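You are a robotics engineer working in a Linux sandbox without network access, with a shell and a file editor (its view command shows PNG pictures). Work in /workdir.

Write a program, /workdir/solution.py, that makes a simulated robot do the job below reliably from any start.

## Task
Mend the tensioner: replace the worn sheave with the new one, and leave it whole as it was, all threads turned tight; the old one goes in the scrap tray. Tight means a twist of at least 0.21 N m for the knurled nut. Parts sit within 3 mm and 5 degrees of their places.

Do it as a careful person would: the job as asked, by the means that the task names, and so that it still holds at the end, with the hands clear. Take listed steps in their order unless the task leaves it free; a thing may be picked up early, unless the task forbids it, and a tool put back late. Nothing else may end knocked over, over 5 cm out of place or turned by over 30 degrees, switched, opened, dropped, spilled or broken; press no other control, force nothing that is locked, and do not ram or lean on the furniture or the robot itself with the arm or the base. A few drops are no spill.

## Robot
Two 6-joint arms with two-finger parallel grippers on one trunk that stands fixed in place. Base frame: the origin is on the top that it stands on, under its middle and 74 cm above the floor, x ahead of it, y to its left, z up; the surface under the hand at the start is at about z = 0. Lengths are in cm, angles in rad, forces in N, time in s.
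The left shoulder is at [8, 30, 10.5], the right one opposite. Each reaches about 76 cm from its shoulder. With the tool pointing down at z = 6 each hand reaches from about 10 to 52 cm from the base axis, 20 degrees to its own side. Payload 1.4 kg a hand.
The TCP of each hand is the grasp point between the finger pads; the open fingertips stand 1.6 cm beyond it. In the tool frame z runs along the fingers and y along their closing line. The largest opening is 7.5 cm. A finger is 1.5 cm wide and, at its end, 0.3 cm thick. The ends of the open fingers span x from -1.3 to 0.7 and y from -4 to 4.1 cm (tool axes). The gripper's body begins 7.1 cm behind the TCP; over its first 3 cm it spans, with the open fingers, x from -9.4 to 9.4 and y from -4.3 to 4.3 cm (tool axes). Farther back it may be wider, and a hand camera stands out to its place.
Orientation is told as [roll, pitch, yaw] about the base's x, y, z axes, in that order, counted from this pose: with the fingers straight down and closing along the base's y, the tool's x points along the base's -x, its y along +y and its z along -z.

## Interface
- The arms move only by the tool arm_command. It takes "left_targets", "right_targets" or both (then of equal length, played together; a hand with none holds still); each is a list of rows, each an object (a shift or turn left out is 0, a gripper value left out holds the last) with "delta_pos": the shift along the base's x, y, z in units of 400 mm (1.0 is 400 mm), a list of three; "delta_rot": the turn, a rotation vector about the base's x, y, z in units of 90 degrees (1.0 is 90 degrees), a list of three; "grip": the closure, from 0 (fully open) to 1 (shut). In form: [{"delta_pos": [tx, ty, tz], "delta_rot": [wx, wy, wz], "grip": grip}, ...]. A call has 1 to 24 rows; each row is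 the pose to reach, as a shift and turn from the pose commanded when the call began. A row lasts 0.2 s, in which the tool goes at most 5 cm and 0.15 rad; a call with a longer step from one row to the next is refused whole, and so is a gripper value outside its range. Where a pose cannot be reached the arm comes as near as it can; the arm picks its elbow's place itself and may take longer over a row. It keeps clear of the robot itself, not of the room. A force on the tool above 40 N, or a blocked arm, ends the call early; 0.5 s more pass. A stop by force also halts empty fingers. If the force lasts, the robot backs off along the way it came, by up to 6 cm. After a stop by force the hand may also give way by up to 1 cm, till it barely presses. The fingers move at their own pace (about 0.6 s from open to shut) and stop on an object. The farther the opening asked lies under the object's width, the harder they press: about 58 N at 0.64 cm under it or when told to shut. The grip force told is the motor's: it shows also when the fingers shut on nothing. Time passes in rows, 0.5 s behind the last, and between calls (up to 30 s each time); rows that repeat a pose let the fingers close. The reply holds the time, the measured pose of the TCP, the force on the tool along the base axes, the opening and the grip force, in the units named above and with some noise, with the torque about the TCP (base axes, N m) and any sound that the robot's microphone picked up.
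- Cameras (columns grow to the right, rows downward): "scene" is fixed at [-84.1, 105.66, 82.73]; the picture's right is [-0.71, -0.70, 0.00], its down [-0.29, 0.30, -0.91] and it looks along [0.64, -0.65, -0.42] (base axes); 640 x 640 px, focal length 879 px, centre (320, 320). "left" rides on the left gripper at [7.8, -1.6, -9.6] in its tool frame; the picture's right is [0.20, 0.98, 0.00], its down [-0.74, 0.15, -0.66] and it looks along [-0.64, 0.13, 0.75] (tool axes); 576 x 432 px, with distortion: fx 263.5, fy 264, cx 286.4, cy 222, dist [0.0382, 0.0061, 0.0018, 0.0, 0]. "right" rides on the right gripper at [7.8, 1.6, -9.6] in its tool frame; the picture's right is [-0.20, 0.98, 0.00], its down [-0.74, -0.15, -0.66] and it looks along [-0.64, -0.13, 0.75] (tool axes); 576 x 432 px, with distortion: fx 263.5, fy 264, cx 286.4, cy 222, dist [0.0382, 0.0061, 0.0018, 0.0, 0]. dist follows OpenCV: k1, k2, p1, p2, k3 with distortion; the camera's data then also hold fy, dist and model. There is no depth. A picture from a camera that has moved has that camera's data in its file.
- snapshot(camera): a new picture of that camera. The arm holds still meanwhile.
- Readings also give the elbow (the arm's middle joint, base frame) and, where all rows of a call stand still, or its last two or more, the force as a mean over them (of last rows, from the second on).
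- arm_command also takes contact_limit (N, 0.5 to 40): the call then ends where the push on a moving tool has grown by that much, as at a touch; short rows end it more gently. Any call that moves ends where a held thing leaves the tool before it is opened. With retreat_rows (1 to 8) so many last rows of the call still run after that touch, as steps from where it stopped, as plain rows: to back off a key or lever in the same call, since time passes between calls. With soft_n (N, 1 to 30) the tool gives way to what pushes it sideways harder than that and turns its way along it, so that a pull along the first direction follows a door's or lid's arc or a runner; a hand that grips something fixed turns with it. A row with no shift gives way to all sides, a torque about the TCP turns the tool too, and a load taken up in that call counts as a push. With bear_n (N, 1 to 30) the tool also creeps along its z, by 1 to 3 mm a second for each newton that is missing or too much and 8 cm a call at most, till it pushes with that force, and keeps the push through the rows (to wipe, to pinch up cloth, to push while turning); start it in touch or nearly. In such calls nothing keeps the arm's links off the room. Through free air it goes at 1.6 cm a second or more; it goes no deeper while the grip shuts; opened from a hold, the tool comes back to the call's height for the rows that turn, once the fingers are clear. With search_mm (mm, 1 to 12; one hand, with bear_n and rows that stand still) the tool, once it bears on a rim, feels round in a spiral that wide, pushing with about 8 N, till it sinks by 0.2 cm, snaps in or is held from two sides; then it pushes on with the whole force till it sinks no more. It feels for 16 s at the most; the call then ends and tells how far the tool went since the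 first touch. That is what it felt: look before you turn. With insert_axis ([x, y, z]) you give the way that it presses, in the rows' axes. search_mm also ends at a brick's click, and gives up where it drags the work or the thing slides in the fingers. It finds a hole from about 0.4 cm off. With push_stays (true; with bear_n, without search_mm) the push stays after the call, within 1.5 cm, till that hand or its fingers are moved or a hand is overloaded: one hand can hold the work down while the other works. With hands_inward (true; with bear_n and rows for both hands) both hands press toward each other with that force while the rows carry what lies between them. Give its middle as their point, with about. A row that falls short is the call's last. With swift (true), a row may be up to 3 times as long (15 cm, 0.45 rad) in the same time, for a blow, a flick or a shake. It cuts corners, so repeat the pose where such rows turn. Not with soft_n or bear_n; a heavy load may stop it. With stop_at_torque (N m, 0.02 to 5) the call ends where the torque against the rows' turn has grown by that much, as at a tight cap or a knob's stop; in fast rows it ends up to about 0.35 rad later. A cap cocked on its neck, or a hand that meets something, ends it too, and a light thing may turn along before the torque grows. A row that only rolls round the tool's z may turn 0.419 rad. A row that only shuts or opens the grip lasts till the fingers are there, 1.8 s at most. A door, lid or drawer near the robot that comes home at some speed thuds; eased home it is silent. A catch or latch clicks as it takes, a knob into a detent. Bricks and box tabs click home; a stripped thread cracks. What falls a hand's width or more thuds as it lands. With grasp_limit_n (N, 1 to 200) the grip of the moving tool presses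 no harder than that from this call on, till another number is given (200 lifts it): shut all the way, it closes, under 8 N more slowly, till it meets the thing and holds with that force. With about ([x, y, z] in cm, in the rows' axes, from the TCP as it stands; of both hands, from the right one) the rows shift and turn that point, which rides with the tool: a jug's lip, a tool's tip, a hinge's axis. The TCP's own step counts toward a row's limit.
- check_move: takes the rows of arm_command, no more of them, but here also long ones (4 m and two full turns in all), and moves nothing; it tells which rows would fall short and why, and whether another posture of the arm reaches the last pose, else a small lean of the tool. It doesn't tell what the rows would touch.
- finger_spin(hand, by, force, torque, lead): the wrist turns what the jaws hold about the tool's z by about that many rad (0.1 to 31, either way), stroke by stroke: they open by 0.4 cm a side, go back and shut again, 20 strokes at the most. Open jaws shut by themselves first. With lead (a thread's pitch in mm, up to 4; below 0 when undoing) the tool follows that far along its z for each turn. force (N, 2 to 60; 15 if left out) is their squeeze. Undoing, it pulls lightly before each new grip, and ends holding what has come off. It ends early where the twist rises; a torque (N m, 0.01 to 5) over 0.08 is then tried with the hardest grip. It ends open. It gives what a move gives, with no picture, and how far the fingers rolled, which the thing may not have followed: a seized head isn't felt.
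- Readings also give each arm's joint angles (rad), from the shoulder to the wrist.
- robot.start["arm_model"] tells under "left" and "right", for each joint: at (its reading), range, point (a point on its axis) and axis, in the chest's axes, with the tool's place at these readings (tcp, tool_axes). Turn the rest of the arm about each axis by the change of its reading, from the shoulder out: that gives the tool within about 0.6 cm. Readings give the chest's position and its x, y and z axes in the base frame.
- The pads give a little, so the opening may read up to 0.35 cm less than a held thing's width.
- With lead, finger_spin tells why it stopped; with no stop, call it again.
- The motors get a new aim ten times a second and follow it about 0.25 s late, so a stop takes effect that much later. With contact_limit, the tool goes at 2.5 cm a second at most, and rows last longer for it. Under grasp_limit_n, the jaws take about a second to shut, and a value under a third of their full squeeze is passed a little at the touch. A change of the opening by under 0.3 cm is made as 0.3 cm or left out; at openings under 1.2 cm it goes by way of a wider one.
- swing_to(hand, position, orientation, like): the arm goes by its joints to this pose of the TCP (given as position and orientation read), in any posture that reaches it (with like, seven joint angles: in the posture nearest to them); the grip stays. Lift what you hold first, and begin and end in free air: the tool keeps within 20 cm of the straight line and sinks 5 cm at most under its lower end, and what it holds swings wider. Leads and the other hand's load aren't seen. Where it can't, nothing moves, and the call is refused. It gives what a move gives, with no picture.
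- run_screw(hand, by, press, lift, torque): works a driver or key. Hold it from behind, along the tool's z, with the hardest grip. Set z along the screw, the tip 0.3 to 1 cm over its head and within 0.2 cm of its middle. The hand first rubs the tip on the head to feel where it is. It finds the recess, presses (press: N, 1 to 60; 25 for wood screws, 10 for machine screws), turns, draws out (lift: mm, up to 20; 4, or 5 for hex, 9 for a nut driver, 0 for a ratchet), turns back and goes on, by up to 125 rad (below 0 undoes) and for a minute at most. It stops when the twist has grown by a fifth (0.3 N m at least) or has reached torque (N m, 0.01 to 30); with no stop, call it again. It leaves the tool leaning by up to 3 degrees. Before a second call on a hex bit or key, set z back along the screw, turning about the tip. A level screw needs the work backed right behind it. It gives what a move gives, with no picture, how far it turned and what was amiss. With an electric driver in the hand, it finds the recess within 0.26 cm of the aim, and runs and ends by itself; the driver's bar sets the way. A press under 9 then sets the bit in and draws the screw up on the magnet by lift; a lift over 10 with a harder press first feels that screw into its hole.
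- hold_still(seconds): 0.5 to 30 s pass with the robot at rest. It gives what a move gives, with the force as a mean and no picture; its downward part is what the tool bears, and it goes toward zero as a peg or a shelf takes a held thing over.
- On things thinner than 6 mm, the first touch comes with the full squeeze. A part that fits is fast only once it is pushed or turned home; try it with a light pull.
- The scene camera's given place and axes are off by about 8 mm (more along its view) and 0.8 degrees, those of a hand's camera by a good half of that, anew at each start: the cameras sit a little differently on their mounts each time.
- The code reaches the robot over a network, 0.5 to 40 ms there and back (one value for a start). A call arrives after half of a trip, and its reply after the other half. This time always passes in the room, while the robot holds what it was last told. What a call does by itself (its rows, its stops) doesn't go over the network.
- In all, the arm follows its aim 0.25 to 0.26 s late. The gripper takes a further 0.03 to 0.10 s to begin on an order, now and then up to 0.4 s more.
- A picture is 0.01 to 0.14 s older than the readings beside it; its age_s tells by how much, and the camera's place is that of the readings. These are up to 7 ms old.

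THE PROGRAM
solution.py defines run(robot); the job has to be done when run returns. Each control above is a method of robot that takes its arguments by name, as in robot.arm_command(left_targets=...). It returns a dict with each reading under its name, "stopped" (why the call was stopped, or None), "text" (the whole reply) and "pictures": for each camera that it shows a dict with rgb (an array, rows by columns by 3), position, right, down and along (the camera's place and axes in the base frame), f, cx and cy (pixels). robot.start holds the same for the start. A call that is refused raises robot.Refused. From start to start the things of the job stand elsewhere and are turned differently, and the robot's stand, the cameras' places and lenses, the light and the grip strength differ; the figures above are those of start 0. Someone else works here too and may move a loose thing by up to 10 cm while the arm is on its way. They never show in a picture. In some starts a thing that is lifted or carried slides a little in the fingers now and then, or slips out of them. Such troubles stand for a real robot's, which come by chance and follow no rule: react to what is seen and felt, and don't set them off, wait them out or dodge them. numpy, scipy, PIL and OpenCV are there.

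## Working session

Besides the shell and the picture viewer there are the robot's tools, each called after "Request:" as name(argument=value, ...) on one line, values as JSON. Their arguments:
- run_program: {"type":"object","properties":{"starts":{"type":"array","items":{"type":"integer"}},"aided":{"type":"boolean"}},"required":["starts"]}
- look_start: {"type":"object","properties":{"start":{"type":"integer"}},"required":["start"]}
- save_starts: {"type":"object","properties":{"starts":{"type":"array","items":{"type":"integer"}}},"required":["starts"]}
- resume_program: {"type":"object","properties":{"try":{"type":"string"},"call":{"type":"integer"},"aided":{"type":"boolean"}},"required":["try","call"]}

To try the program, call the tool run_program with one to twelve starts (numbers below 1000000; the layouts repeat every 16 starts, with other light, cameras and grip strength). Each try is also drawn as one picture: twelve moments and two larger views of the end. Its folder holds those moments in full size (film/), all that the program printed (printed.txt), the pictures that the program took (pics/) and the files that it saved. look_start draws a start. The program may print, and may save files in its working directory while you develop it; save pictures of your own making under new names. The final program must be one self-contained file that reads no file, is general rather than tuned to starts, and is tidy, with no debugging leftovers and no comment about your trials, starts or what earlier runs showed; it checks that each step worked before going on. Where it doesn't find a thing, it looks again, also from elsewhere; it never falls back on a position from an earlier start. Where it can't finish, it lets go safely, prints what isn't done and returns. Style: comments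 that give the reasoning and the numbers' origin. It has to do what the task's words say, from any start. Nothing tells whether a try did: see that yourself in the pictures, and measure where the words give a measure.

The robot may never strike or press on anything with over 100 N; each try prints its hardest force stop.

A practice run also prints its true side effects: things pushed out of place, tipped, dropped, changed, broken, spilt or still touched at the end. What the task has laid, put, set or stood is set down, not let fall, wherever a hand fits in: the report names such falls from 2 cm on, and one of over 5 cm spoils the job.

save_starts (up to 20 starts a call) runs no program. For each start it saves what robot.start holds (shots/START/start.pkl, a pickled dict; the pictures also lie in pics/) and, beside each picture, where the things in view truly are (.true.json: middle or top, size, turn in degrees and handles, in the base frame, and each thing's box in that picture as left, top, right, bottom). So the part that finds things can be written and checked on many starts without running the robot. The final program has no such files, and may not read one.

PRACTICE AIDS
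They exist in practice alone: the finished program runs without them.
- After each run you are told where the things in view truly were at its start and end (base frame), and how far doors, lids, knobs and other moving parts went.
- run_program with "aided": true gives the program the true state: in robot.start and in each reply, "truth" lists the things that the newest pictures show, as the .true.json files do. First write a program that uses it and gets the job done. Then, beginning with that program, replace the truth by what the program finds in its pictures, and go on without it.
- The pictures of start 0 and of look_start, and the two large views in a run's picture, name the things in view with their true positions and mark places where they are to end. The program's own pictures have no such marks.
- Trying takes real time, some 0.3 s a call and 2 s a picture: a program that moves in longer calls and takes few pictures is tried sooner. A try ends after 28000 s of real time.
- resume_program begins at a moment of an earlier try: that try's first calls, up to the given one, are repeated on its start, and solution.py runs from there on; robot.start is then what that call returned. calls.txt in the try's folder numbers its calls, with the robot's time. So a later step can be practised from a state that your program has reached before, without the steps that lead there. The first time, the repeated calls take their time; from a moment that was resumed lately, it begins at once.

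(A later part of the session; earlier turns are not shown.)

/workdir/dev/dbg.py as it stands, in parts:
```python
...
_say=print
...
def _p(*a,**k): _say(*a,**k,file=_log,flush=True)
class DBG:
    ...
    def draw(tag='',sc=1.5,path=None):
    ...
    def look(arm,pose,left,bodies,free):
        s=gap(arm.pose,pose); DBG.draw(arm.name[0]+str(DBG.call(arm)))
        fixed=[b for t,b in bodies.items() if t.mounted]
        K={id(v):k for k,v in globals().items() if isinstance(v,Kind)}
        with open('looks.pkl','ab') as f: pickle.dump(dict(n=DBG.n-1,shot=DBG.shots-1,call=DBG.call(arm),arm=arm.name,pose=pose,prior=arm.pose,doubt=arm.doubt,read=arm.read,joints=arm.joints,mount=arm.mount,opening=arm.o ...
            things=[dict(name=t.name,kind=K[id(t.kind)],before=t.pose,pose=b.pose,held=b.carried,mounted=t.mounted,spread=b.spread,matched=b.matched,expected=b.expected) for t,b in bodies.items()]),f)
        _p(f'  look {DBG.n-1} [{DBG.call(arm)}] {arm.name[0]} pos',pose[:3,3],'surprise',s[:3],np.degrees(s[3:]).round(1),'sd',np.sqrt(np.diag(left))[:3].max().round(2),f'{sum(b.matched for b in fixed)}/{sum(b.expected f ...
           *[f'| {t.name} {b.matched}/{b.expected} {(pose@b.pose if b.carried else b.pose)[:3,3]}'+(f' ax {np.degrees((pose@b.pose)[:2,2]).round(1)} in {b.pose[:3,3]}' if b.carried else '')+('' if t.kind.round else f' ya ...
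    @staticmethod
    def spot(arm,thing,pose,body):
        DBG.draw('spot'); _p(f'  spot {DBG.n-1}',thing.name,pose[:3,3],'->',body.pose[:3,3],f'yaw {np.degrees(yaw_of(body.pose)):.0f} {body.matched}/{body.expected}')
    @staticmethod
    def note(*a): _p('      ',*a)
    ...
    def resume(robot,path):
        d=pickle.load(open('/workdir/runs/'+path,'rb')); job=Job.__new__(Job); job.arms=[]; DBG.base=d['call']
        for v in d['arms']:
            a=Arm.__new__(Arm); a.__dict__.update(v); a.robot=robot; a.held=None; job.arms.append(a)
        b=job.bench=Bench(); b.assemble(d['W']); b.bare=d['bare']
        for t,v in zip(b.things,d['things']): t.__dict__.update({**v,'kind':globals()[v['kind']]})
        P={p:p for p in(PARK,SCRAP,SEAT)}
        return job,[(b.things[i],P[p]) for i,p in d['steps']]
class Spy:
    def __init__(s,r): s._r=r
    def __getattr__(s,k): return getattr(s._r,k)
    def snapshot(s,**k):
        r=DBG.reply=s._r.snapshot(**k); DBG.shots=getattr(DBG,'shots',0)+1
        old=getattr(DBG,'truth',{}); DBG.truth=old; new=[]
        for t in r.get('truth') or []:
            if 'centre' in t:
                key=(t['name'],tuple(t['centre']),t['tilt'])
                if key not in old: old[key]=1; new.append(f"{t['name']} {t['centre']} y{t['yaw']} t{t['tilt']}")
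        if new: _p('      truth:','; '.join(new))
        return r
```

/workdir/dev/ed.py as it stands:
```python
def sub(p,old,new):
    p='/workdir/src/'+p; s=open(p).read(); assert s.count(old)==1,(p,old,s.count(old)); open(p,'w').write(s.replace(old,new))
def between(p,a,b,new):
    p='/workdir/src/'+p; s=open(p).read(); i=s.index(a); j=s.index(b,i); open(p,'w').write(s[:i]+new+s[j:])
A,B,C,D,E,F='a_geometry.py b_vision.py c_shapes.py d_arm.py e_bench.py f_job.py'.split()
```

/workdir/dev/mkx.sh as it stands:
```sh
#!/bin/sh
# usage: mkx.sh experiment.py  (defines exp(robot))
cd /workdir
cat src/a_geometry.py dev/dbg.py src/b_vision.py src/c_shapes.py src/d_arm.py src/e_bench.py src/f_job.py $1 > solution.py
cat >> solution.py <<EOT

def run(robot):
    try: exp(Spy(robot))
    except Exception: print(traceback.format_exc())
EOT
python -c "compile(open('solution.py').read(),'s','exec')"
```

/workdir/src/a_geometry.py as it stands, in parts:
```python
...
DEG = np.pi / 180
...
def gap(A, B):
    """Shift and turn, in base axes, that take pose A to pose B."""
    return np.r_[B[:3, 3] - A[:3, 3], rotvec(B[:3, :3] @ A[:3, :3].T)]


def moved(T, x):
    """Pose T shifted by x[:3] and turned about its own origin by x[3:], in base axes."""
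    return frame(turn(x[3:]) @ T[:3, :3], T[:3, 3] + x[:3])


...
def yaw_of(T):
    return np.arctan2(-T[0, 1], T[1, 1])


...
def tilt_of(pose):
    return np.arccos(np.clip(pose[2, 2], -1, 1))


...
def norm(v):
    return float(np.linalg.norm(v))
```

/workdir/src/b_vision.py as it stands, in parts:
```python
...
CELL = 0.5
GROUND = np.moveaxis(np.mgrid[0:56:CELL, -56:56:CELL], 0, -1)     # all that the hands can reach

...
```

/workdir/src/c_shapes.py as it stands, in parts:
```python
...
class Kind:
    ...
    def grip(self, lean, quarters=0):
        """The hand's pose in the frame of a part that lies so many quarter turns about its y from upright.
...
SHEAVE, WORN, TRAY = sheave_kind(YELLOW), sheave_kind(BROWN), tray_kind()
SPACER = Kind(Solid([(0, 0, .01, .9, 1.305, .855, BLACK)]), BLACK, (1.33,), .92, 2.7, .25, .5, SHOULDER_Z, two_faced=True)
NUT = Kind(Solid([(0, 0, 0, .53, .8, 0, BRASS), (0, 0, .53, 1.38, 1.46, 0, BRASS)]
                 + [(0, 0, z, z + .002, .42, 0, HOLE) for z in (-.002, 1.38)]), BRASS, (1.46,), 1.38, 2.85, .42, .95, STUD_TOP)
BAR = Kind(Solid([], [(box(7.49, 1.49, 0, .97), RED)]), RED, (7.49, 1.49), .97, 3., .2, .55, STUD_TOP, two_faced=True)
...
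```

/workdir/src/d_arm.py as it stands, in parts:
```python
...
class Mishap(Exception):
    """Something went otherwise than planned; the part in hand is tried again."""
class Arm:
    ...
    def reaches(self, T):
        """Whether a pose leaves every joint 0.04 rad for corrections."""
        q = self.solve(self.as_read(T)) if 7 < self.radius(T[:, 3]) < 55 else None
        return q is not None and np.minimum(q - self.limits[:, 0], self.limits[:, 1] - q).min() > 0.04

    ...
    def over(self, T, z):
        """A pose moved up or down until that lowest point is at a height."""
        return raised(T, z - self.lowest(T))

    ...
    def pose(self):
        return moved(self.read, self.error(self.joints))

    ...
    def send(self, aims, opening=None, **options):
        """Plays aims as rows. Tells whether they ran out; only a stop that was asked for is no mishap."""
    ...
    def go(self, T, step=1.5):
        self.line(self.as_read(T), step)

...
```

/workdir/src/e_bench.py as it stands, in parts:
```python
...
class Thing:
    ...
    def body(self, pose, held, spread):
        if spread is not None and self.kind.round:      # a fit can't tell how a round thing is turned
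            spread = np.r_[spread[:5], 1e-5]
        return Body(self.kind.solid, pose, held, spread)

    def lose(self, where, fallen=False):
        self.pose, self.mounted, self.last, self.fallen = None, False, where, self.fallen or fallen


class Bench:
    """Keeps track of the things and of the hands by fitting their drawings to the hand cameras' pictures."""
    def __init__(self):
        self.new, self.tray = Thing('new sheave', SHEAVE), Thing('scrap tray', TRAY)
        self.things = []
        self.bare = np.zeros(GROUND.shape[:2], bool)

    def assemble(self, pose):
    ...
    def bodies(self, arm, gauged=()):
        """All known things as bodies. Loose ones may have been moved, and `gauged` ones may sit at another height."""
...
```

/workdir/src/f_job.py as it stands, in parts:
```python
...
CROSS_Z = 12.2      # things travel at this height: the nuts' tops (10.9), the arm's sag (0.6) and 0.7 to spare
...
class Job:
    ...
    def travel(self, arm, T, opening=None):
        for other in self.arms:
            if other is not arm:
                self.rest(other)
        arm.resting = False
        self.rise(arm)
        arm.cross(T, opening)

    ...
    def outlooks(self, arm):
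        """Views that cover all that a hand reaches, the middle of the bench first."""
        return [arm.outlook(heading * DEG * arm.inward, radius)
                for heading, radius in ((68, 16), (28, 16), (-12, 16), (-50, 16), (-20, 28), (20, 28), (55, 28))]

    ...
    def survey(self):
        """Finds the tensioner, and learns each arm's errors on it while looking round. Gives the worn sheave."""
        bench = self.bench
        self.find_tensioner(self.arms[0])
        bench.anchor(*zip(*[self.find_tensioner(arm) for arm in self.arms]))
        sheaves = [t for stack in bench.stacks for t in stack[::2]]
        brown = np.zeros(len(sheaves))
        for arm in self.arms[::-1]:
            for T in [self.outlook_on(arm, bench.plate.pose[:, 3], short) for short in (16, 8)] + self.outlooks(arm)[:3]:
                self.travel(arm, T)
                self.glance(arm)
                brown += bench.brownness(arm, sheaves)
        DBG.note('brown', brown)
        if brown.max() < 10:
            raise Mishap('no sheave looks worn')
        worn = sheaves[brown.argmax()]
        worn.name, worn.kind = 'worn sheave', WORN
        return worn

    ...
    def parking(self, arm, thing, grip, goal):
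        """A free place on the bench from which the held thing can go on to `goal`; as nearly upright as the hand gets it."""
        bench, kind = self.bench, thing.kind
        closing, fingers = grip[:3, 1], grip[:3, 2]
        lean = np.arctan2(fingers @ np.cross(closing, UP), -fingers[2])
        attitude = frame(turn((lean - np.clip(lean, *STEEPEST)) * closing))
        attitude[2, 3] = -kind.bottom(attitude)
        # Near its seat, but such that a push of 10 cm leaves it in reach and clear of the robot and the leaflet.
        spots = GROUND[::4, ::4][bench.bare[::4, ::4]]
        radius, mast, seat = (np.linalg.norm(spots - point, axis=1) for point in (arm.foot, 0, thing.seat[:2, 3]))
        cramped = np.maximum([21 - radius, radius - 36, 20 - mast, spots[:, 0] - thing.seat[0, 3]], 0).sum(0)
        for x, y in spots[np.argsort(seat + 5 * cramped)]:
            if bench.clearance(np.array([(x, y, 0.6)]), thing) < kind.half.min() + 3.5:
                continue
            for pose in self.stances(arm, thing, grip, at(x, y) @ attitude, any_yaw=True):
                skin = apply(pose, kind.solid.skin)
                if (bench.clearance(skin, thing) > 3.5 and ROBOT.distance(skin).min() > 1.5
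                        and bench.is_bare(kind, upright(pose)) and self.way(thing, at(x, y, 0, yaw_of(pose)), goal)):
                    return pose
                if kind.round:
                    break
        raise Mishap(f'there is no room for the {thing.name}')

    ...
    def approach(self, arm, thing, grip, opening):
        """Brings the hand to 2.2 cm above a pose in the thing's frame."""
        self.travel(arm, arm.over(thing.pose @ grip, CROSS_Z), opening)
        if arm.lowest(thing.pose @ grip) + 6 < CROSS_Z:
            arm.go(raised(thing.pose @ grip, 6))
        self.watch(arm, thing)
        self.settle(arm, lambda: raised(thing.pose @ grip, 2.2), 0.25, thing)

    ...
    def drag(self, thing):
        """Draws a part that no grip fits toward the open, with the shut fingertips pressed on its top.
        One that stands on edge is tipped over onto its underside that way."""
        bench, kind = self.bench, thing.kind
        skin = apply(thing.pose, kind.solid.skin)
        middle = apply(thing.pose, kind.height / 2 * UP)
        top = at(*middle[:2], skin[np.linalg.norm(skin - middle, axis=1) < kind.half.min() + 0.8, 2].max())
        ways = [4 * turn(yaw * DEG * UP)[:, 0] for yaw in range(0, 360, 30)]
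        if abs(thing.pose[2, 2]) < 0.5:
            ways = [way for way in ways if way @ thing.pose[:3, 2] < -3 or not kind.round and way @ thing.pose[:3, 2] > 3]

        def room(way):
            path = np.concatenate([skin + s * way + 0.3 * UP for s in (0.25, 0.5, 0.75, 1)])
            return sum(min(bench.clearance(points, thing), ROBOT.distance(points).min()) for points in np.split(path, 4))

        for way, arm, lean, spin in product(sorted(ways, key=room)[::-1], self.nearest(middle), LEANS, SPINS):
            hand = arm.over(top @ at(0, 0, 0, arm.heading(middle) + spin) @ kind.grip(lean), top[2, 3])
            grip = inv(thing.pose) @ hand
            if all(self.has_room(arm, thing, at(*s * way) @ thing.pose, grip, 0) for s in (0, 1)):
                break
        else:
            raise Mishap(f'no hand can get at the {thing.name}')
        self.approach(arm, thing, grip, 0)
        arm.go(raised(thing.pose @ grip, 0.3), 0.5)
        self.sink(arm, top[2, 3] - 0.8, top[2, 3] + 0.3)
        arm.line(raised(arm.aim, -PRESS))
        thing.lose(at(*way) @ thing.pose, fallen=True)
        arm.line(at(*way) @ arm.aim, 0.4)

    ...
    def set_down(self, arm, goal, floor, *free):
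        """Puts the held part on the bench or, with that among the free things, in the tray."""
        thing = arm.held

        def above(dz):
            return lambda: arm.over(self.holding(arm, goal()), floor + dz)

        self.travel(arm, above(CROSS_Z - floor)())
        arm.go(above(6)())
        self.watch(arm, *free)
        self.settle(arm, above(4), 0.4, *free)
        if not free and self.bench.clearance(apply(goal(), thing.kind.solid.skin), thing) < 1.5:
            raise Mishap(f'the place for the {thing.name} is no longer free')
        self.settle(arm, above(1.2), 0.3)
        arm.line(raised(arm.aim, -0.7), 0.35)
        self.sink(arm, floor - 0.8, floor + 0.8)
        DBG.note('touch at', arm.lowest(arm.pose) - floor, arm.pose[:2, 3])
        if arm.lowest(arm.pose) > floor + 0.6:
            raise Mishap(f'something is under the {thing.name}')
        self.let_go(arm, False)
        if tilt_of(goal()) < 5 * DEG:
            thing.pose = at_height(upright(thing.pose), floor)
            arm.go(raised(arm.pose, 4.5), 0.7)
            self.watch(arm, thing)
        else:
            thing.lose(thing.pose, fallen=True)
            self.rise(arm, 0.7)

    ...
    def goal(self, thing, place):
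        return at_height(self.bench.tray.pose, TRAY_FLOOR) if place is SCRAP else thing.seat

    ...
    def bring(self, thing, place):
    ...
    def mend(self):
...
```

View /workdir/pics/m.png

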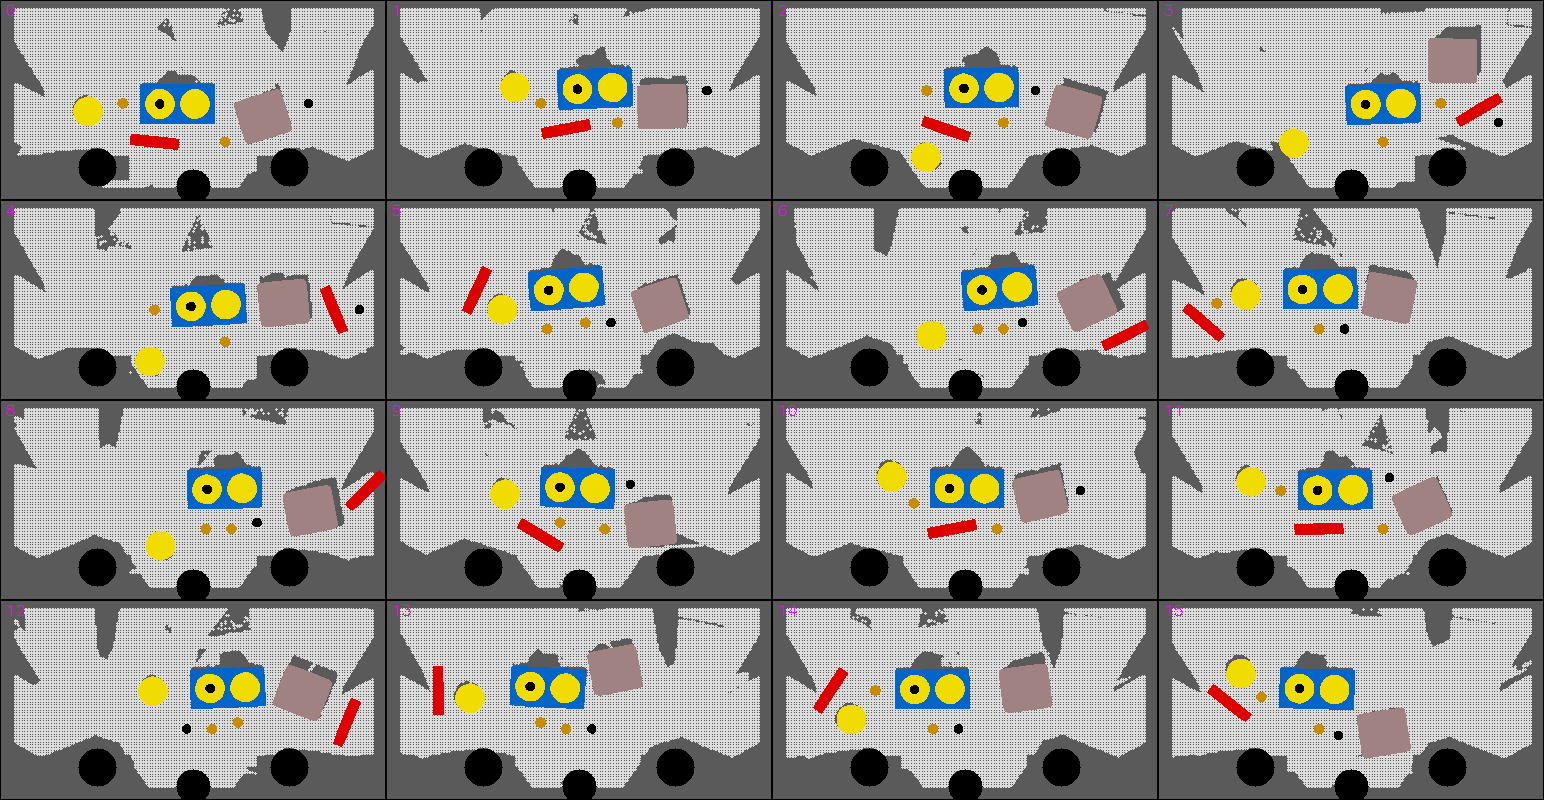

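```bash
cd /workdir; cat > /tmp/e4.py <<'EOF'
exec(open('/workdir/dev/ed.py').read())
sub(B,"np.mgrid[0:56:CELL, -56:56:CELL]","np.mgrid[-8:54:CELL, -66:66:CELL]")
sub(F,"self.outlooks(arm)[:3]","self.outlooks(arm)[:4]")
sub(F,"""        cramped = np.maximum([21 - radius, radius - 36, 20 - mast, spots[:, 0] - thing.seat[0, 3]], 0).sum(0)
""","""        cramped = np.maximum([21 - radius, radius - 36, 20 - mast, spots[:, 0] - thing.seat[0, 3], abs(spots[:, 1]) - 48], 0)
""")
sub(F,"seat + 5 * cramped)","seat + 5 * cramped.sum(0))")
EOF
python /tmp/e4.py
cat > dev/drops.py <<'EOF'
P_DROP,MAX_DROPS,KINDS=0.45,4,(NUT,SPACER,BAR,SHEAVE,WORN)
def print(*a,**k): _say('!!!',*a,**k,file=_log,flush=True)
def exp(robot):
    seed=int(os.getcwd().split('start')[-1]); rng=np.random.default_rng(seed)
    job=Job(robot); travel=job.travel; bring=job.bring; st=dict(n=0,armed=False)
    def brought(thing,place):
        p=P_DROP*(0.4 if thing.kind in (SHEAVE,WORN) else 1)
        st['armed']=thing.kind in KINDS and st['n']<MAX_DROPS and rng.random()<p
        bring(thing,place)
    def travelled(arm,T,opening=None):
        if arm.held and st['armed']:
            st['armed']=False; st['n']+=1; thing=arm.held
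            a=arm.pose; x=gap(a,T); d=rng.uniform(0,min(12,norm(x[:3])))
            mid=moved(a,x*d/norm(x[:3]))
            az=rng.uniform(0,6.28); ang=rng.uniform(0,(30 if thing.kind in (NUT,SPACER) else 12))*DEG
            tip=moved(mid,np.r_[0,0,0,ang*np.cos(az),ang*np.sin(az),0])
            tip=arm.over(tip,CROSS_Z)
            arm.go(tip if arm.reaches(tip) else mid)
            on=moved(arm.aim,np.r_[x[:3]/norm(x[:3])*2,0,0,0])
            _p('DROP',thing.name,(arm.pose@thing.pose)[:3,3],round(ang/DEG))
            arm.send([on],thing.kind.width+0.8); arm.grip(0)
            raise Mishap('dropped on purpose')
        travel(arm,T,opening)
    job.travel,job.bring=travelled,brought
    try: job.mend(); _say('done',st['n'])
    except Mishap as m: print('Given up',m); _say('given up',m,st['n'])
    _p('END real',round(time.time()-DBG.t0),'cpu',round(time.process_time()))
EOF
cat > dev/ev.sh <<'EOF'
#!/bin/sh
# ev.sh NNN : drops and what followed
for d in /workdir/runs/$1_*; do echo "== $(basename $d) $(grep END $d/log.txt)"; awk '/^DROP/{print "  "$0; w=1; next} w&&/truth:/{print "    "substr($0,7,110); w=0} /!!!/&&!/purpose/{m=substr($0,5,110); if(m==l)c++; else {if(c)print "      x"c+1; c=0; print "    "m}; l=m} /^ *(drag|turn)/{print "    "$0}' $d/log.txt; done
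EOF
python - <<'EOF'
exec(open('/workdir/dev/ed.py').read())
sub(F,"        self.approach(arm, thing, grip, 0)\n","        DBG.note('drag', way, lean / DEG, spin / DEG)\n        self.approach(arm, thing, grip, 0)\n")
sub(F,"            thing.lose(thing.pose, fallen=True)\n","            DBG.note('turned to', tilt_of(goal()) / DEG)\n            thing.lose(thing.pose, fallen=True)\n")
p='/workdir/dev/dbg.py'; s=open(p).read()
s=s.replace("""        DBG.draw('spot'); _p(f'  spot {DBG.n-1}',thing.name,pose[:3,3],'->',body.pose[:3,3],f'yaw {np.degrees(yaw_of(body.pose)):.0f} {body.matched}/{body.expected}')""",
"""        if body.matched>0.4*body.expected+2: _p(f'  spot',thing.name,pose[:3,3],'->',body.pose[:3,3],f'yaw {np.degrees(yaw_of(body.pose)):.0f} tilt {np.degrees(tilt_of(body.pose)):.0f} {body.matched}/{body.expected}')""")
s=s.replace("mounted=t.mounted,spread","mounted=t.mounted,fallen=t.fallen,spread")
s=s.replace("truth=DBG.reply.get('truth'),","truth=DBG.reply.get('truth'),missing=[dict(name=t.name,kind=K[id(t.kind)],last=t.last,fallen=t.fallen) for t in DBG.things() if t.pose is None],")
s=s.replace("class Spy:","import gc\nDBG.things=lambda: DBG.bench.things\nclass Spy:")
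s=s.replace("b=job.bench=Bench();","b=job.bench=Bench();")
s=s.replace("for t,b in bodies.items() if b.spread is not None])","for t,b in bodies.items() if b.spread is not None and not t.mounted and b.expected or t in free])")
s=s.replace("""+('' if t.kind.round""","""+(f' tilt {np.degrees(tilt_of(b.pose)):.0f}' if t.fallen else '')+('' if t.kind.round""")
open(p,'w').write(s)
sub(E,"        self.things = []\n        self.bare","        self.things = []\n        DBG.bench = self\n        self.bare")
EOF
sh dev/mkx.sh dev/drops.py && echo ok
```

```text
ok
```

Request:
run_program(starts=[40000,40001,40002,40003,40004,40005,40006,40007,40008,40009], aided=true)

```text
start 40000: the program ran to its end; ended at 1430 s after 721 calls; force stops 0; side effects: none; picture: runs/035_start40000/film.png
truly, at the start (base frame, cm): sheave middle [25.5, 10.5, 3.0], turned -90.0 degrees; sheave middle [25.5, -0.5, 3.0], turned -90.0 degrees; sheave middle [25.5, 10.5, 6.3], turned -90.0 degrees; shaft spacer middle [25.5, 10.5, 8.0], turned -90.0 degrees; sheave middle [23.2, 32.9, 1.2], turned 83.0 degrees; shaft spacer middle [25.5, -0.5, 8.0], turned -90.0 degrees; tie bar middle [25.5, 5.0, 9.0], turned -90.0 degrees; knurled nut middle [25.5, 10.5, 10.2], turned -90.0 degrees; knurled nut middle [25.5, -0.5, 10.2], turned -90.0 degrees; worn sheave middle [25.5, -0.5, 6.3], turned -90.0 degrees; scrap top [21.2, -21.8, 0.4], turned -73.0 degrees; scrap tray middle [21.2, -21.8, 1.6], turned -73.0 degrees; repair clipboard middle [58.0, -43.0, 0.6], turned -99.0 degrees; tensioner leaflet middle [53.3, 1.0, 13.3], turned -78.0 degrees
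truly, at the end (base frame, cm): sheave middle [25.5, 10.5, 3.0], turned -90.0 degrees; sheave middle [25.5, -0.5, 3.0], turned -90.0 degrees; sheave middle [25.5, 10.5, 6.3], turned -90.0 degrees; shaft spacer middle [25.5, 10.5, 8.0], turned -89.0 degrees; sheave middle [25.5, -0.5, 6.3], turned -44.0 degrees; shaft spacer middle [25.5, -0.5, 8.0], turned -90.0 degrees; tie bar middle [25.4, 5.0, 9.0], turned -90.0 degrees; knurled nut middle [39.4, 37.0, 1.4], turned 82.0 degrees; knurled nut middle [13.6, -10.0, 0.7], turned -133.0 degrees; worn sheave middle [22.2, -22.1, 1.6], turned -57.0 degrees; scrap top [21.2, -21.8, 0.4], turned -73.0 degrees; repair clipboard middle [59.8, -43.4, 0.6], turned -99.0 degrees; scrap tray middle [21.2, -21.8, 1.6], turned -73.0 degrees; sheave grease tin middle [63.0, 50.0, 3.8], turned -131.0 degrees
given up the left nut could not be put on the tensioner 4

start 40001: the program ran to its end; ended at 287 s after 153 calls; force stops 0; side effects: sb nut1 is still touched; picture: runs/035_start40001/film.png
truly, at the start (base frame, cm): sheave middle [30.5, 0.5, 3.0], turned -90.0 degrees; sheave middle [30.5, -10.5, 3.0], turned -90.0 degrees; sheave middle [30.5, 0.5, 6.3], turned -90.0 degrees; shaft spacer middle [30.5, 0.5, 8.0], turned -90.0 degrees; sheave middle [31.9, 20.1, 1.2], turned 78.0 degrees; shaft spacer middle [30.5, -10.5, 8.0], turned -90.0 degrees; tie bar middle [30.5, -5.0, 9.0], turned -90.0 degrees; knurled nut middle [30.5, 0.5, 10.2], turned -90.0 degrees; knurled nut middle [30.5, -10.5, 10.2], turned -90.0 degrees; worn sheave middle [30.5, -10.5, 6.3], turned -90.0 degrees; scrap top [23.9, -25.7, 0.4], turned -91.0 degrees; scrap tray middle [23.9, -25.7, 1.6], turned -91.0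 degrees; tensioner leaflet middle [56.4, -6.4, 13.3], turned -74.0 degrees; sheave grease tin middle [68.0, 40.0, 3.8], turned -131.0 degrees; repair clipboard middle [63.0, -53.0, 0.6], turned -99.0 degrees
truly, at the end (base frame, cm): sheave middle [30.5, 0.5, 3.0], turned -90.0 degrees; sheave middle [30.5, -10.5, 3.0], turned -90.0 degrees; sheave middle [30.5, 0.5, 6.3], turned -90.0 degrees; shaft spacer middle [30.5, 0.5, 8.0], turned -90.0 degrees; sheave middle [31.9, 20.1, 1.2], turned 78.0 degrees; shaft spacer middle [30.5, -10.5, 8.0], turned -90.0 degrees; tie bar middle [30.5, -5.0, 9.0], turned -90.0 degrees; knurled nut middle [30.5, 0.5, 10.2], turned -90.0 degrees; knurled nut middle [14.8, -17.6, 12.7], turned -19.0 degrees; worn sheave middle [30.5, -10.5, 6.3], turned -89.0 degrees; scrap top [24.0, -25.9, 0.4], turned -91.0 degrees; scrap tray middle [24.0, -25.9, 1.6], turned -91.0 degrees; sheave grease tin middle [68.0, 40.0, 3.8], turned -131.0 degrees; tensioner leaflet middle [56.4, -6.4, 13.3], turned -74.0 degrees
given up the right nut could not be put on the bench 1

start 40002: the program ran to its end; ended at 1303 s after 843 calls; force stops 0; side effects: none; picture: runs/035_start40002/film.png
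truly, at the start (base frame, cm): sheave middle [30.5, 0.5, 3.0], turned -90.0 degrees; sheave middle [30.5, -10.5, 3.0], turned -90.0 degrees; sheave middle [30.5, 0.5, 6.3], turned -90.0 degrees; sheave middle [9.3, 12.9, 1.2], turned -123.0 degrees; tie bar middle [30.5, -5.0, 9.0], turned -90.0 degrees; knurled nut middle [30.5, 0.5, 10.2], turned -90.0 degrees; knurled nut middle [30.5, -10.5, 10.2], turned -90.0 degrees; worn sheave middle [30.5, -10.5, 6.3], turned -90.0 degrees; scrap top [22.5, -33.6, 0.4], turned -107.0 degrees; scrap tray middle [22.5, -33.6, 1.6], turned -107.0 degrees; sheave grease tin middle [68.0, 40.0, 3.8], turned -131.0 degrees; tensioner leaflet middle [63.3, 7.9, 13.3], turned -90.0 degrees; repair clipboard middle [63.0, -53.0, 0.6], turned -99.0 degrees
truly, at the end (base frame, cm): sheave middle [30.5, 0.5, 3.0], turned -90.0 degrees; sheave middle [30.5, -10.5, 3.0], turned -90.0 degrees; sheave middle [30.5, 0.5, 6.3], turned -90.0 degrees; shaft spacer middle [30.5, 0.5, 8.0], turned -90.0 degrees; sheave middle [30.5, -10.5, 6.3], turned 156.0 degrees; shaft spacer middle [30.5, -10.5, 8.0], turned 163.0 degrees; tie bar middle [30.5, -5.0, 9.0], turned -91.0 degrees; knurled nut middle [30.5, 0.5, 10.2], turned 171.0 degrees; knurled nut middle [30.5, -10.5, 10.2], turned 168.0 degrees; worn sheave middle [22.7, -33.6, 1.6], turned -111.0 degrees; scrap top [22.5, -33.6, 0.4], turned -107.0 degrees; scrap tray middle [22.5, -33.6, 1.6], turned -107.0 degrees; sheave grease tin middle [68.0, 40.0, 3.8], turned -131.0 degrees; repair clipboard middle [63.0, -53.0, 0.6], turned -99.0 degrees
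done 3

start 40003: the program ran to its end; ended at 1291 s after 805 calls; force stops 0; side effects: none; picture: runs/035_start40003/film.png
truly, at the start (base frame, cm): sheave middle [25.5, -4.5, 3.0], turned -90.0 degrees; sheave middle [25.5, -15.5, 3.0], turned -90.0 degrees; sheave middle [25.5, -4.5, 6.3], turned -90.0 degrees; shaft spacer middle [25.5, -4.5, 8.0], turned -90.0 degrees; sheave middle [14.2, 18.3, 1.2], turned -4.0 degrees; tie bar middle [25.5, -10.0, 9.0], turned -90.0 degrees; knurled nut middle [25.5, -4.5, 10.2], turned -90.0 degrees; knurled nut middle [25.5, -15.5, 10.2], turned -90.0 degrees; worn sheave middle [25.5, -15.5, 6.3], turned -90.0 degrees; scrap top [37.9, -32.0, 0.4], turned -93.0 degrees; scrap tray middle [37.9, -32.0, 1.6], turned -93.0 degrees; sheave grease tin middle [63.0, 35.0, 3.8], turned -131.0 degrees; tensioner leaflet middle [59.6, -7.3, 13.3], turned -90.0 degrees; repair clipboard middle [58.0, -58.0, 0.6], turned -99.0 degrees
truly, at the end (base frame, cm): sheave middle [25.5, -4.5, 3.0], turned -90.0 degrees; sheave middle [25.5, -15.5, 3.0], turned -90.0 degrees; shaft spacer middle [25.5, -15.5, 4.7], turned -90.0 degrees; sheave middle [25.5, -4.5, 6.3], turned -90.0 degrees; sheave middle [25.5, -15.5, 6.3], turned -84.0 degrees; shaft spacer middle [25.5, -15.5, 8.0], turned -91.0 degrees; tie bar middle [25.6, -9.9, 9.0], turned -90.0 degrees; knurled nut middle [25.5, -4.5, 10.2], turned -44.0 degrees; knurled nut middle [25.5, -15.5, 10.2], turned 166.0 degrees; worn sheave middle [38.9, -32.2, 1.6], turned -129.0 degrees; scrap top [39.0, -32.0, 0.4], turned -95.0 degrees; scrap tray middle [39.0, -32.0, 1.6], turned -95.0 degrees; repair clipboard middle [58.0, -58.0, 0.6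], turned -99.0 degrees
done 3

start 40004: the program ran to its end; ended at 1565 s after 869 calls; force stops 0; side effects: none; picture: runs/035_start40004/film.png
truly, at the start (base frame, cm): sheave middle [25.5, 0.5, 3.0], turned -90.0 degrees; sheave middle [25.5, -10.5, 3.0], turned -90.0 degrees; sheave middle [25.5, 0.5, 6.3], turned -90.0 degrees; shaft spacer middle [25.5, 0.5, 8.0], turned -90.0 degrees; sheave middle [9.0, 14.1, 1.2], turned -131.0 degrees; shaft spacer middle [25.5, -10.5, 8.0], turned -90.0 degrees; tie bar middle [25.5, -5.0, 9.0], turned -90.0 degrees; knurled nut middle [25.5, 0.5, 10.2], turned -90.0 degrees; knurled nut middle [25.5, -10.5, 10.2], turned -90.0 degrees; worn sheave middle [25.5, -10.5, 6.3], turned -90.0 degrees; scrap top [25.1, -28.5, 0.4], turned -88.0 degrees; scrap tray middle [25.1, -28.5, 1.6], turned -88.0 degrees; tensioner leaflet middle [49.1, 8.7, 13.3], turned -86.0 degrees; repair clipboard middle [58.0, -53.0, 0.6], turned -99.0 degrees; sheave grease tin middle [63.0, 40.0, 3.8], turned -131.0 degrees
truly, at the end (base frame, cm): sheave middle [25.5, 0.5, 3.0], turned -90.0 degrees; sheave middle [25.5, -10.5, 3.0], turned -90.0 degrees; sheave middle [25.5, 0.5, 6.3], turned -91.0 degrees; shaft spacer middle [25.5, 0.5, 8.0], turned -91.0 degrees; sheave middle [25.5, -10.5, 6.3], turned 156.0 degrees; shaft spacer middle [25.5, -10.5, 8.0], turned -107.0 degrees; tie bar middle [25.5, -5.0, 9.0], turned -90.0 degrees; knurled nut middle [25.5, 0.5, 10.2], turned -121.0 degrees; knurled nut middle [25.5, -10.5, 10.2], turned 20.0 degrees; worn sheave middle [25.0, -28.4, 1.6], turned -131.0 degrees; scrap top [25.1, -28.5, 0.4], turned -88.0 degrees; scrap tray middle [25.1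, -28.5, 1.6], turned -88.0 degrees; tensioner leaflet middle [49.1, 8.7, 13.3], turned -86.0 degrees; repair clipboard middle [58.0, -53.0, 0.6], turned -99.0 degrees
done 4

start 40005: the program ran to its end; ended at 1209 s after 676 calls; force stops 0; side effects: sb spacer3 is still touched; sb scrap is still touched; picture: runs/035_start40005/film.png
truly, at the start (base frame, cm): sheave middle [30.5, 10.5, 3.0], turned -90.0 degrees; sheave middle [30.5, -0.5, 3.0], turned -90.0 degrees; sheave middle [30.5, 10.5, 6.3], turned -90.0 degrees; shaft spacer middle [30.5, 10.5, 8.0], turned -90.0 degrees; sheave middle [25.7, 25.6, 1.2], turned 142.0 degrees; shaft spacer middle [30.5, -0.5, 8.0], turned -90.0 degrees; tie bar middle [30.5, 5.0, 9.0], turned -90.0 degrees; knurled nut middle [30.5, 10.5, 10.2], turned -90.0 degrees; knurled nut middle [30.5, -0.5, 10.2], turned -90.0 degrees; worn sheave middle [30.5, -0.5, 6.3], turned -90.0 degrees; scrap tray middle [23.2, -23.8, 1.6], turned -76.0 degrees; tensioner leaflet middle [54.4, 2.7, 13.3], turned -108.0 degrees; repair clipboard middle [63.0, -43.0, 0.6], turned -99.0 degrees; sheave grease tin middle [68.0, 50.0, 3.8], turned -131.0 degrees
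truly, at the end (base frame, cm): sheave middle [30.5, 10.5, 3.0], turned -90.0 degrees; sheave middle [30.5, -0.5, 3.0], turned -90.0 degrees; sheave middle [30.5, 10.5, 6.3], turned -90.0 degrees; shaft spacer middle [30.5, 10.5, 8.0], turned -90.0 degrees; sheave middle [30.5, -0.5, 6.3], turned 78.0 degrees; shaft spacer middle [16.7, -7.7, 3.9], turned -146.0 degrees; tie bar middle [32.4, 32.9, 0.5], turned -30.0 degrees; knurled nut middle [17.3, 12.0, 0.7], turned -161.0 degrees; knurled nut middle [19.3, 0.0, 0.7], turned -99.0 degrees; worn sheave middle [23.5, -23.6, 1.6], turned -130.0 degrees; scrap tray middle [23.0, -23.5, 1.6], turned -76.0 degrees; tensioner leaflet middle [54.4, 2.7, 13.3], turned -108.0 degrees; sheave grease tin middle [68.0, 50.0, 3.8], turned -131.0 degrees
given up the right upper spacer could not be put on the tensioner 4

start 40006: the program ran to its end; ended at 888 s after 472 calls; force stops 0; side effects: sb spacer3 is still touched; picture: runs/035_start40006/film.png
truly, at the start (base frame, cm): sheave middle [30.5, -4.5, 3.0], turned -90.0 degrees; sheave middle [30.5, -15.5, 3.0], turned -90.0 degrees; sheave middle [30.5, -4.5, 6.3], turned -90.0 degrees; shaft spacer middle [30.5, -4.5, 8.0], turned -90.0 degrees; sheave middle [17.6, 12.3, 1.2], turned 13.0 degrees; shaft spacer middle [30.5, -15.5, 8.0], turned -90.0 degrees; tie bar middle [30.5, -10.0, 9.0], turned -90.0 degrees; knurled nut middle [30.5, -4.5, 10.2], turned -90.0 degrees; knurled nut middle [30.5, -15.5, 10.2], turned -90.0 degrees; worn sheave middle [30.5, -15.5, 6.3], turned -90.0 degrees; scrap top [23.8, -36.6, 0.4], turned -70.0 degrees; scrap tray middle [23.8, -36.6, 1.6], turned -70.0 degrees; tensioner leaflet middle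 [52.8, -9.0, 13.3], turned -86.0 degrees; sheave grease tin middle [68.0, 35.0, 3.8], turned -131.0 degrees; repair clipboard middle [63.0, -58.0, 0.6], turned -99.0 degrees
truly, at the end (base frame, cm): sheave middle [30.5, -4.5, 3.0], turned -90.0 degrees; sheave middle [30.5, -15.5, 3.0], turned -90.0 degrees; sheave middle [30.5, -4.5, 6.3], turned -90.0 degrees; shaft spacer middle [30.5, -4.5, 8.0], turned -91.0 degrees; sheave middle [17.6, 12.3, 1.2], turned 13.0 degrees; shaft spacer middle [14.8, -45.8, 6.2], turned -84.0 degrees; tie bar middle [11.8, -13.7, 0.5], turned -58.0 degrees; knurled nut middle [18.5, -2.2, 0.7], turned -8.0 degrees; knurled nut middle [17.9, -10.2, 0.7], turned 31.0 degrees; worn sheave middle [30.5, -15.5, 6.3], turned -90.0 degrees; scrap top [23.8, -36.6, 0.4], turned -70.0 degrees; scrap tray middle [23.8, -36.6, 1.6], turned -70.0 degrees
given up the right upper spacer could not be put on the bench 2

start 40007: the program ran to its end; ended at 941 s after 664 calls; force stops 0; side effects: none; picture: runs/035_start40007/film.png
truly, at the start (base frame, cm): sheave middle [30.5, 15.5, 3.0], turned -90.0 degrees; sheave middle [30.5, 4.5, 3.0], turned -90.0 degrees; sheave middle [30.5, 15.5, 6.3], turned -90.0 degrees; sheave middle [28.9, 33.1, 1.2], turned 111.0 degrees; tie bar middle [30.5, 10.0, 9.0], turned -90.0 degrees; knurled nut middle [30.5, 15.5, 10.2], turned -90.0 degrees; knurled nut middle [30.5, 4.5, 10.2], turned -90.0 degrees; worn sheave middle [30.5, 4.5, 6.3], turned -90.0 degrees; scrap top [27.6, -11.7, 0.4], turned -102.0 degrees; tensioner leaflet middle [53.6, 21.3, 13.3], turned -100.0 degrees; scrap tray middle [27.6, -11.7, 1.6], turned -102.0 degrees; repair clipboard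 middle [63.0, -38.0, 0.6], turned -99.0 degrees; sheave grease tin middle [68.0, 55.0, 3.8], turned -131.0 degrees
truly, at the end (base frame, cm): sheave middle [30.5, 15.5, 3.0], turned -90.0 degrees; sheave middle [30.5, 4.5, 3.0], turned -90.0 degrees; sheave middle [30.5, 15.5, 6.3], turned -90.0 degrees; shaft spacer middle [30.5, 15.5, 8.0], turned -90.0 degrees; sheave middle [30.5, 4.5, 6.3], turned 58.0 degrees; shaft spacer middle [30.5, 4.5, 8.0], turned -90.0 degrees; tie bar middle [30.4, 9.9, 9.0], turned -90.0 degrees; knurled nut middle [30.5, 15.5, 10.2], turned -31.0 degrees; knurled nut middle [30.5, 4.5, 10.2], turned 176.0 degrees; worn sheave middle [27.7, -11.7, 1.6], turned -106.0 degrees; scrap top [27.6, -11.7, 0.4], turned -102.0 degrees; scrap tray middle [27.6, -11.7, 1.6], turned -102.0 degrees; tensioner leaflet middle [53.6, 21.3, 13.3], turned -100.0 degrees; repair clipboard middle [63.0, -38.0, 0.6], turned -99.0 degrees
done 0

start 40008: the program ran to its end; ended at 412 s after 232 calls; force stops 0; side effects: none; picture: runs/035_start40008/film.png
truly, at the start (base frame, cm): sheave middle [30.5, -4.5, 3.0], turned -90.0 degrees; sheave middle [30.5, -15.5, 3.0], turned -90.0 degrees; sheave middle [30.5, -4.5, 6.3], turned -90.0 degrees; sheave middle [13.3, 10.5, 1.2], turned -22.0 degrees; tie bar middle [30.5, -10.0, 9.0], turned -90.0 degrees; knurled nut middle [30.5, -4.5, 10.2], turned -90.0 degrees; knurled nut middle [30.5, -15.5, 10.2], turned -90.0 degrees; worn sheave middle [30.5, -15.5, 6.3], turned -90.0 degrees; scrap top [22.8, -36.3, 0.4], turned -81.0 degrees; scrap tray middle [22.8, -36.3, 1.6], turned -81.0 degrees; tensioner leaflet middle [60.0, -14.9, 13.3], turned -102.0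 degrees; sheave grease tin middle [68.0, 35.0, 3.8], turned -131.0 degrees; repair clipboard middle [63.0, -58.0, 0.6], turned -99.0 degrees
truly, at the end (base frame, cm): sheave middle [30.5, -4.5, 3.0], turned -90.0 degrees; sheave middle [30.5, -15.5, 3.0], turned -90.0 degrees; sheave middle [30.5, -4.5, 6.3], turned -90.0 degrees; shaft spacer middle [30.5, -4.5, 8.0], turned -90.0 degrees; sheave middle [13.3, 10.5, 1.2], turned -22.0 degrees; shaft spacer middle [30.5, -15.5, 8.0], turned -90.0 degrees; tie bar middle [30.5, -10.0, 9.0], turned -90.0 degrees; knurled nut middle [5.5, 2.8, 0.7], turned 8.0 degrees; knurled nut middle [18.0, -11.9, 0.7], turned -147.0 degrees; worn sheave middle [30.5, -15.5, 6.3], turned -90.0 degrees; scrap tray middle [22.8, -36.3, 1.6], turned -81.0 degrees; sheave grease tin middle [68.0, 35.0, 3.8], turned -131.0 degrees
given up the left nut could not be put on the bench 1

start 40009: the program ran to its end; ended at 1142 s after 761 calls; force stops 0; side effects: sb nut1 is still touched; picture: runs/035_start40009/film.png
truly, at the start (base frame, cm): sheave middle [30.5, 5.5, 3.0], turned -90.0 degrees; sheave middle [30.5, -5.5, 3.0], turned -90.0 degrees; sheave middle [30.5, 5.5, 6.3], turned -90.0 degrees; shaft spacer middle [30.5, 5.5, 8.0], turned -90.0 degrees; sheave middle [27.8, 22.6, 1.2], turned -116.0 degrees; shaft spacer middle [30.5, -5.5, 8.0], turned -90.0 degrees; tie bar middle [30.5, 0.0, 9.0], turned -90.0 degrees; knurled nut middle [30.5, 5.5, 10.2], turned -90.0 degrees; knurled nut middle [30.5, -5.5, 10.2], turned -90.0 degrees; worn sheave middle [30.5, -5.5, 6.3], turned -90.0 degrees; scrap top [20.1, -23.0, 0.4], turned -84.0 degrees; tensioner leaflet middle [52.3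, 9.9, 13.3], turned -89.0 degrees; scrap tray middle [20.1, -23.0, 1.6], turned -84.0 degrees; repair clipboard middle [63.0, -48.0, 0.6], turned -99.0 degrees; sheave grease tin middle [68.0, 45.0, 3.8], turned -131.0 degrees
truly, at the end (base frame, cm): sheave middle [30.5, 5.5, 3.0], turned -90.0 degrees; shaft spacer middle [30.5, 5.5, 4.7], turned -90.0 degrees; sheave middle [30.5, -5.5, 3.0], turned -91.0 degrees; shaft spacer middle [30.5, -5.5, 4.7], turned -91.0 degrees; sheave middle [30.5, 5.5, 6.3], turned -90.0 degrees; shaft spacer middle [30.5, 5.5, 8.0], turned -90.0 degrees; sheave middle [30.5, -5.5, 6.3], turned -160.0 degrees; shaft spacer middle [30.5, -5.5, 8.0], turned -146.0 degrees; tie bar middle [30.4, 0.1, 9.0], turned -90.0 degrees; knurled nut middle [30.5, 5.5, 10.2], turned -177.0 degrees; knurled nut middle [18.1, -8.3, 4.0], turned 121.0 degrees; worn sheave middle [20.1, -23.0, 1.6], turned -46.0 degrees; scrap tray middle [20.1, -23.0, 1.6], turned -84.0 degrees; tensioner leaflet middle [52.3, 9.9, 13.3], turned -89.0 degrees
given up the right nut could not be put on the tensioner 2
```

```bash
cd /workdir; sh dev/ev.sh 035 | cut -c1-140; grep -h "touch at" runs/035_*/log.txt | awk '{printf "%.2f ", $3}' | tr ' ' '\n' | sort -n | tr '\n' ' '
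```

```text
== 035_start40000 END real 1708 cpu 582
  DROP tie bar [21.62  7.39 12.23] 5
    truth: tie bar [15.6, 8.4, 0.5] y-94.0 t180
  DROP new sheave [24.22 23.66 11.92] 11
    truth: sheave [23.1, 25.0, 2.1] y56.0 t12; knurled nut [25.4, 22.4, 0.9] y-133.0 t12
  DROP tie bar [21.26  7.68 11.91] 10
    truth: tie bar [9.5, 7.3, 0.5] y-84.0 t0
  DROP left nut [26.21 18.84 12.5 ] 17
    truth: knurled nut [39.4, 37.0, 1.4] y82.0 t90
           drag [4. 0. 0.] 20.0 0.0
    Trying again: the left nut is not where it was.
           drag [4. 0. 0.] 28.0 0.0
           drag [ 2.   -3.46  0.  ] 20.0 0.0
      x10
    Given up the left nut could not be put on the tensioner
== 035_start40001 END real 904 cpu 255
  DROP right nut [ 30.21 -10.43  11.92] 3
    truth: knurled nut [14.9, -17.6, 0.7] y-20.0 t180; scrap tray [24.0, -25.9, 1.6] y-91.0 t0
    Trying again: the right nut is not where it was.
    Trying again: there is no room for the right nut.
      x10
    Given up the right nut could not be put on the bench
== 035_start40002 END real 1400 cpu 233
  DROP left nut [30.76  1.76 11.57] 29
    truth: knurled nut [19.6, 4.6, 0.7] y-180.0 t0
    Trying again: the left nut is not where it was.
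  DROP right upper spacer [ 30.48 -21.6   12.37] 9
    truth: shaft spacer [33.3, -18.3, 0.5] y-99.0 t0
      x2
    Trying again: the right upper spacer is not where it was.
      x4
    Trying again: the hand does not get to its place.
  DROP right upper spacer [ 30.16 -19.31  12.57] 15
    truth: shaft spacer [29.6, -19.6, 0.5] y148.0 t180
== 035_start40003 END real 1512 cpu 274
  DROP left nut [22.39 -5.11 12.44] 24
    truth: knurled nut [22.0, -4.5, 7.2] y-82.0 t0
  DROP tie bar [ 25.44 -21.1   12.37] 3
    truth: tie bar [29.7, -22.5, 1.8] y-144.0 t178; knurled nut [25.3, -28.1, 0.7] y161.0 t0
    Trying again: the hand does not get to its place.
  DROP right upper spacer [ 27.93 -33.25  12.17] 29
    truth: shaft spacer [27.2, -32.7, 0.5] y-134.0 t0
== 035_start40004 END real 1769 cpu 458
    Trying again: the right arm stopped: stopped in row 3 (right hand): the held thing left the tool; the commande
  DROP right nut [25.26  1.7  12.08] 17
    truth: knurled nut [25.8, 1.6, 11.6] y-116.0 t0
    Trying again: the right nut is not where it was.
  DROP left nut [24.91  2.9  12.26] 21
    truth: knurled nut [25.9, 17.7, 0.7] y-76.0 t0
  DROP tie bar [19.31 -7.57 12.07] 2
    truth: shaft spacer [25.5, -10.5, 8.0] y-90.0 t1; tie bar [13.9, -8.9, 0.5] y-93.0 t180
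    Trying again: the right upper spacer is not where it was.
  DROP tie bar [17.26 -8.75 12.19] 1
    truth: tie bar [17.2, -8.4, 0.5] y-86.0 t180
           drag [-4.  0.  0.] 8.0 0.0
== 035_start40005 END real 1495 cpu 367
  DROP tie bar [30.34  8.97 12.88] 8
    truth: tie bar [21.0, 6.7, 1.4] y-85.0 t44; knurled nut [18.3, 11.8, 0.7] y-175.0 t0; knurled nut [19.4, 0.0, 
           drag [0. 4. 0.] 8.0 0.0
           drag [0. 4. 0.] 8.0 0.0
           drag [0. 4. 0.] 8.0 0.0
           drag [0. 4. 0.] 8.0 0.0
  DROP right upper spacer [25.61 -5.75 11.92] 29
    truth: shaft spacer [24.8, -4.5, 1.7] y-88.0 t0
    Trying again: the right upper spacer is not where it was.
  DROP worn sheave [29.13 -7.14 12.69] 12
    truth: worn sheave [26.7, -9.4, 1.9] y-101.0 t10
  DROP right upper spacer [29.03 -3.02 12.41] 8
    truth: shaft spacer [8.7, -11.7, 1.3] y22.0 t90
           drag [-2.    3.46  0.  ] 14.0 59.99999999999999
      x5
    Trying again: the right arm stopped: out of reach.
           drag [2.   3.46 0.  ] 8.0 -29.999999999999996
    Trying again: the right upper spacer is not where it was.
    Trying again: the right arm stopped: out of reach.
      x2
    Trying again: the hand does not get to its place.
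      x2
    Given up the right upper spacer could not be put on the tensioner
== 035_start40006 END real 1269 cpu 293
  DROP left nut [27.04 -4.68 12.13] 7
    truth: knurled nut [27.5, -3.7, 7.2] y-91.0 t0
    Trying again: the left nut is not where it was.
           drag [3.46 2.   0.  ] 14.0 0.0
           drag [-3.46  2.    0.  ] 8.0 0.0
           turned to 56.569226154075395
  DROP right upper spacer [ 29.49 -20.15  12.39] 28
    truth: shaft spacer [27.9, -22.3, 1.1] y-118.0 t38
      x6
    Trying again: the right arm stopped: out of reach.
      x11
    Given up the right upper spacer could not be put on the bench
== 035_start40007 END real 644 cpu 42
== 035_start40008 END real 491 cpu 82
  DROP left nut [30.41 -4.2  12.09] 9
    truth: knurled nut [5.5, 2.8, 0.7] y8.0 t180
    Trying again: no hand can get at the left nut.
      x11
    Given up the left nut could not be put on the bench
== 035_start40009 END real 1197 cpu 197
  DROP right upper spacer [30.77 -6.29 11.92] 0
    truth: shaft spacer [31.6, -21.5, 0.5] y-164.0 t0
  DROP right nut [25.82 -6.18 12.27] 9
    truth: knurled nut [24.8, -10.8, 2.6] y97.0 t90
    Trying again: the hand does not get to its place.
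    Trying again: the right arm stopped: out of reach.
      x10
    Given up the right nut could not be put on the tensioner
-0.16 -0.10 -0.09 -0.07 -0.06 -0.06 -0.06 -0.05 -0.04 -0.04 -0.04 -0.03 -0.02 -0.02 -0.02 -0.02 -0.01 -0.01 -0.01 -0.00 0.00 0.01 0.01 0.01 0.02 0.02 0.02 0.03 0.04 0.04 0.04 0.04 0.05 0.05 0.06 0.06 0.08 0.09 0.09 0.11 0.11 0.12 0.14 0.15 0.16 0.18 0.18 0.18 0.20 0.22 
```

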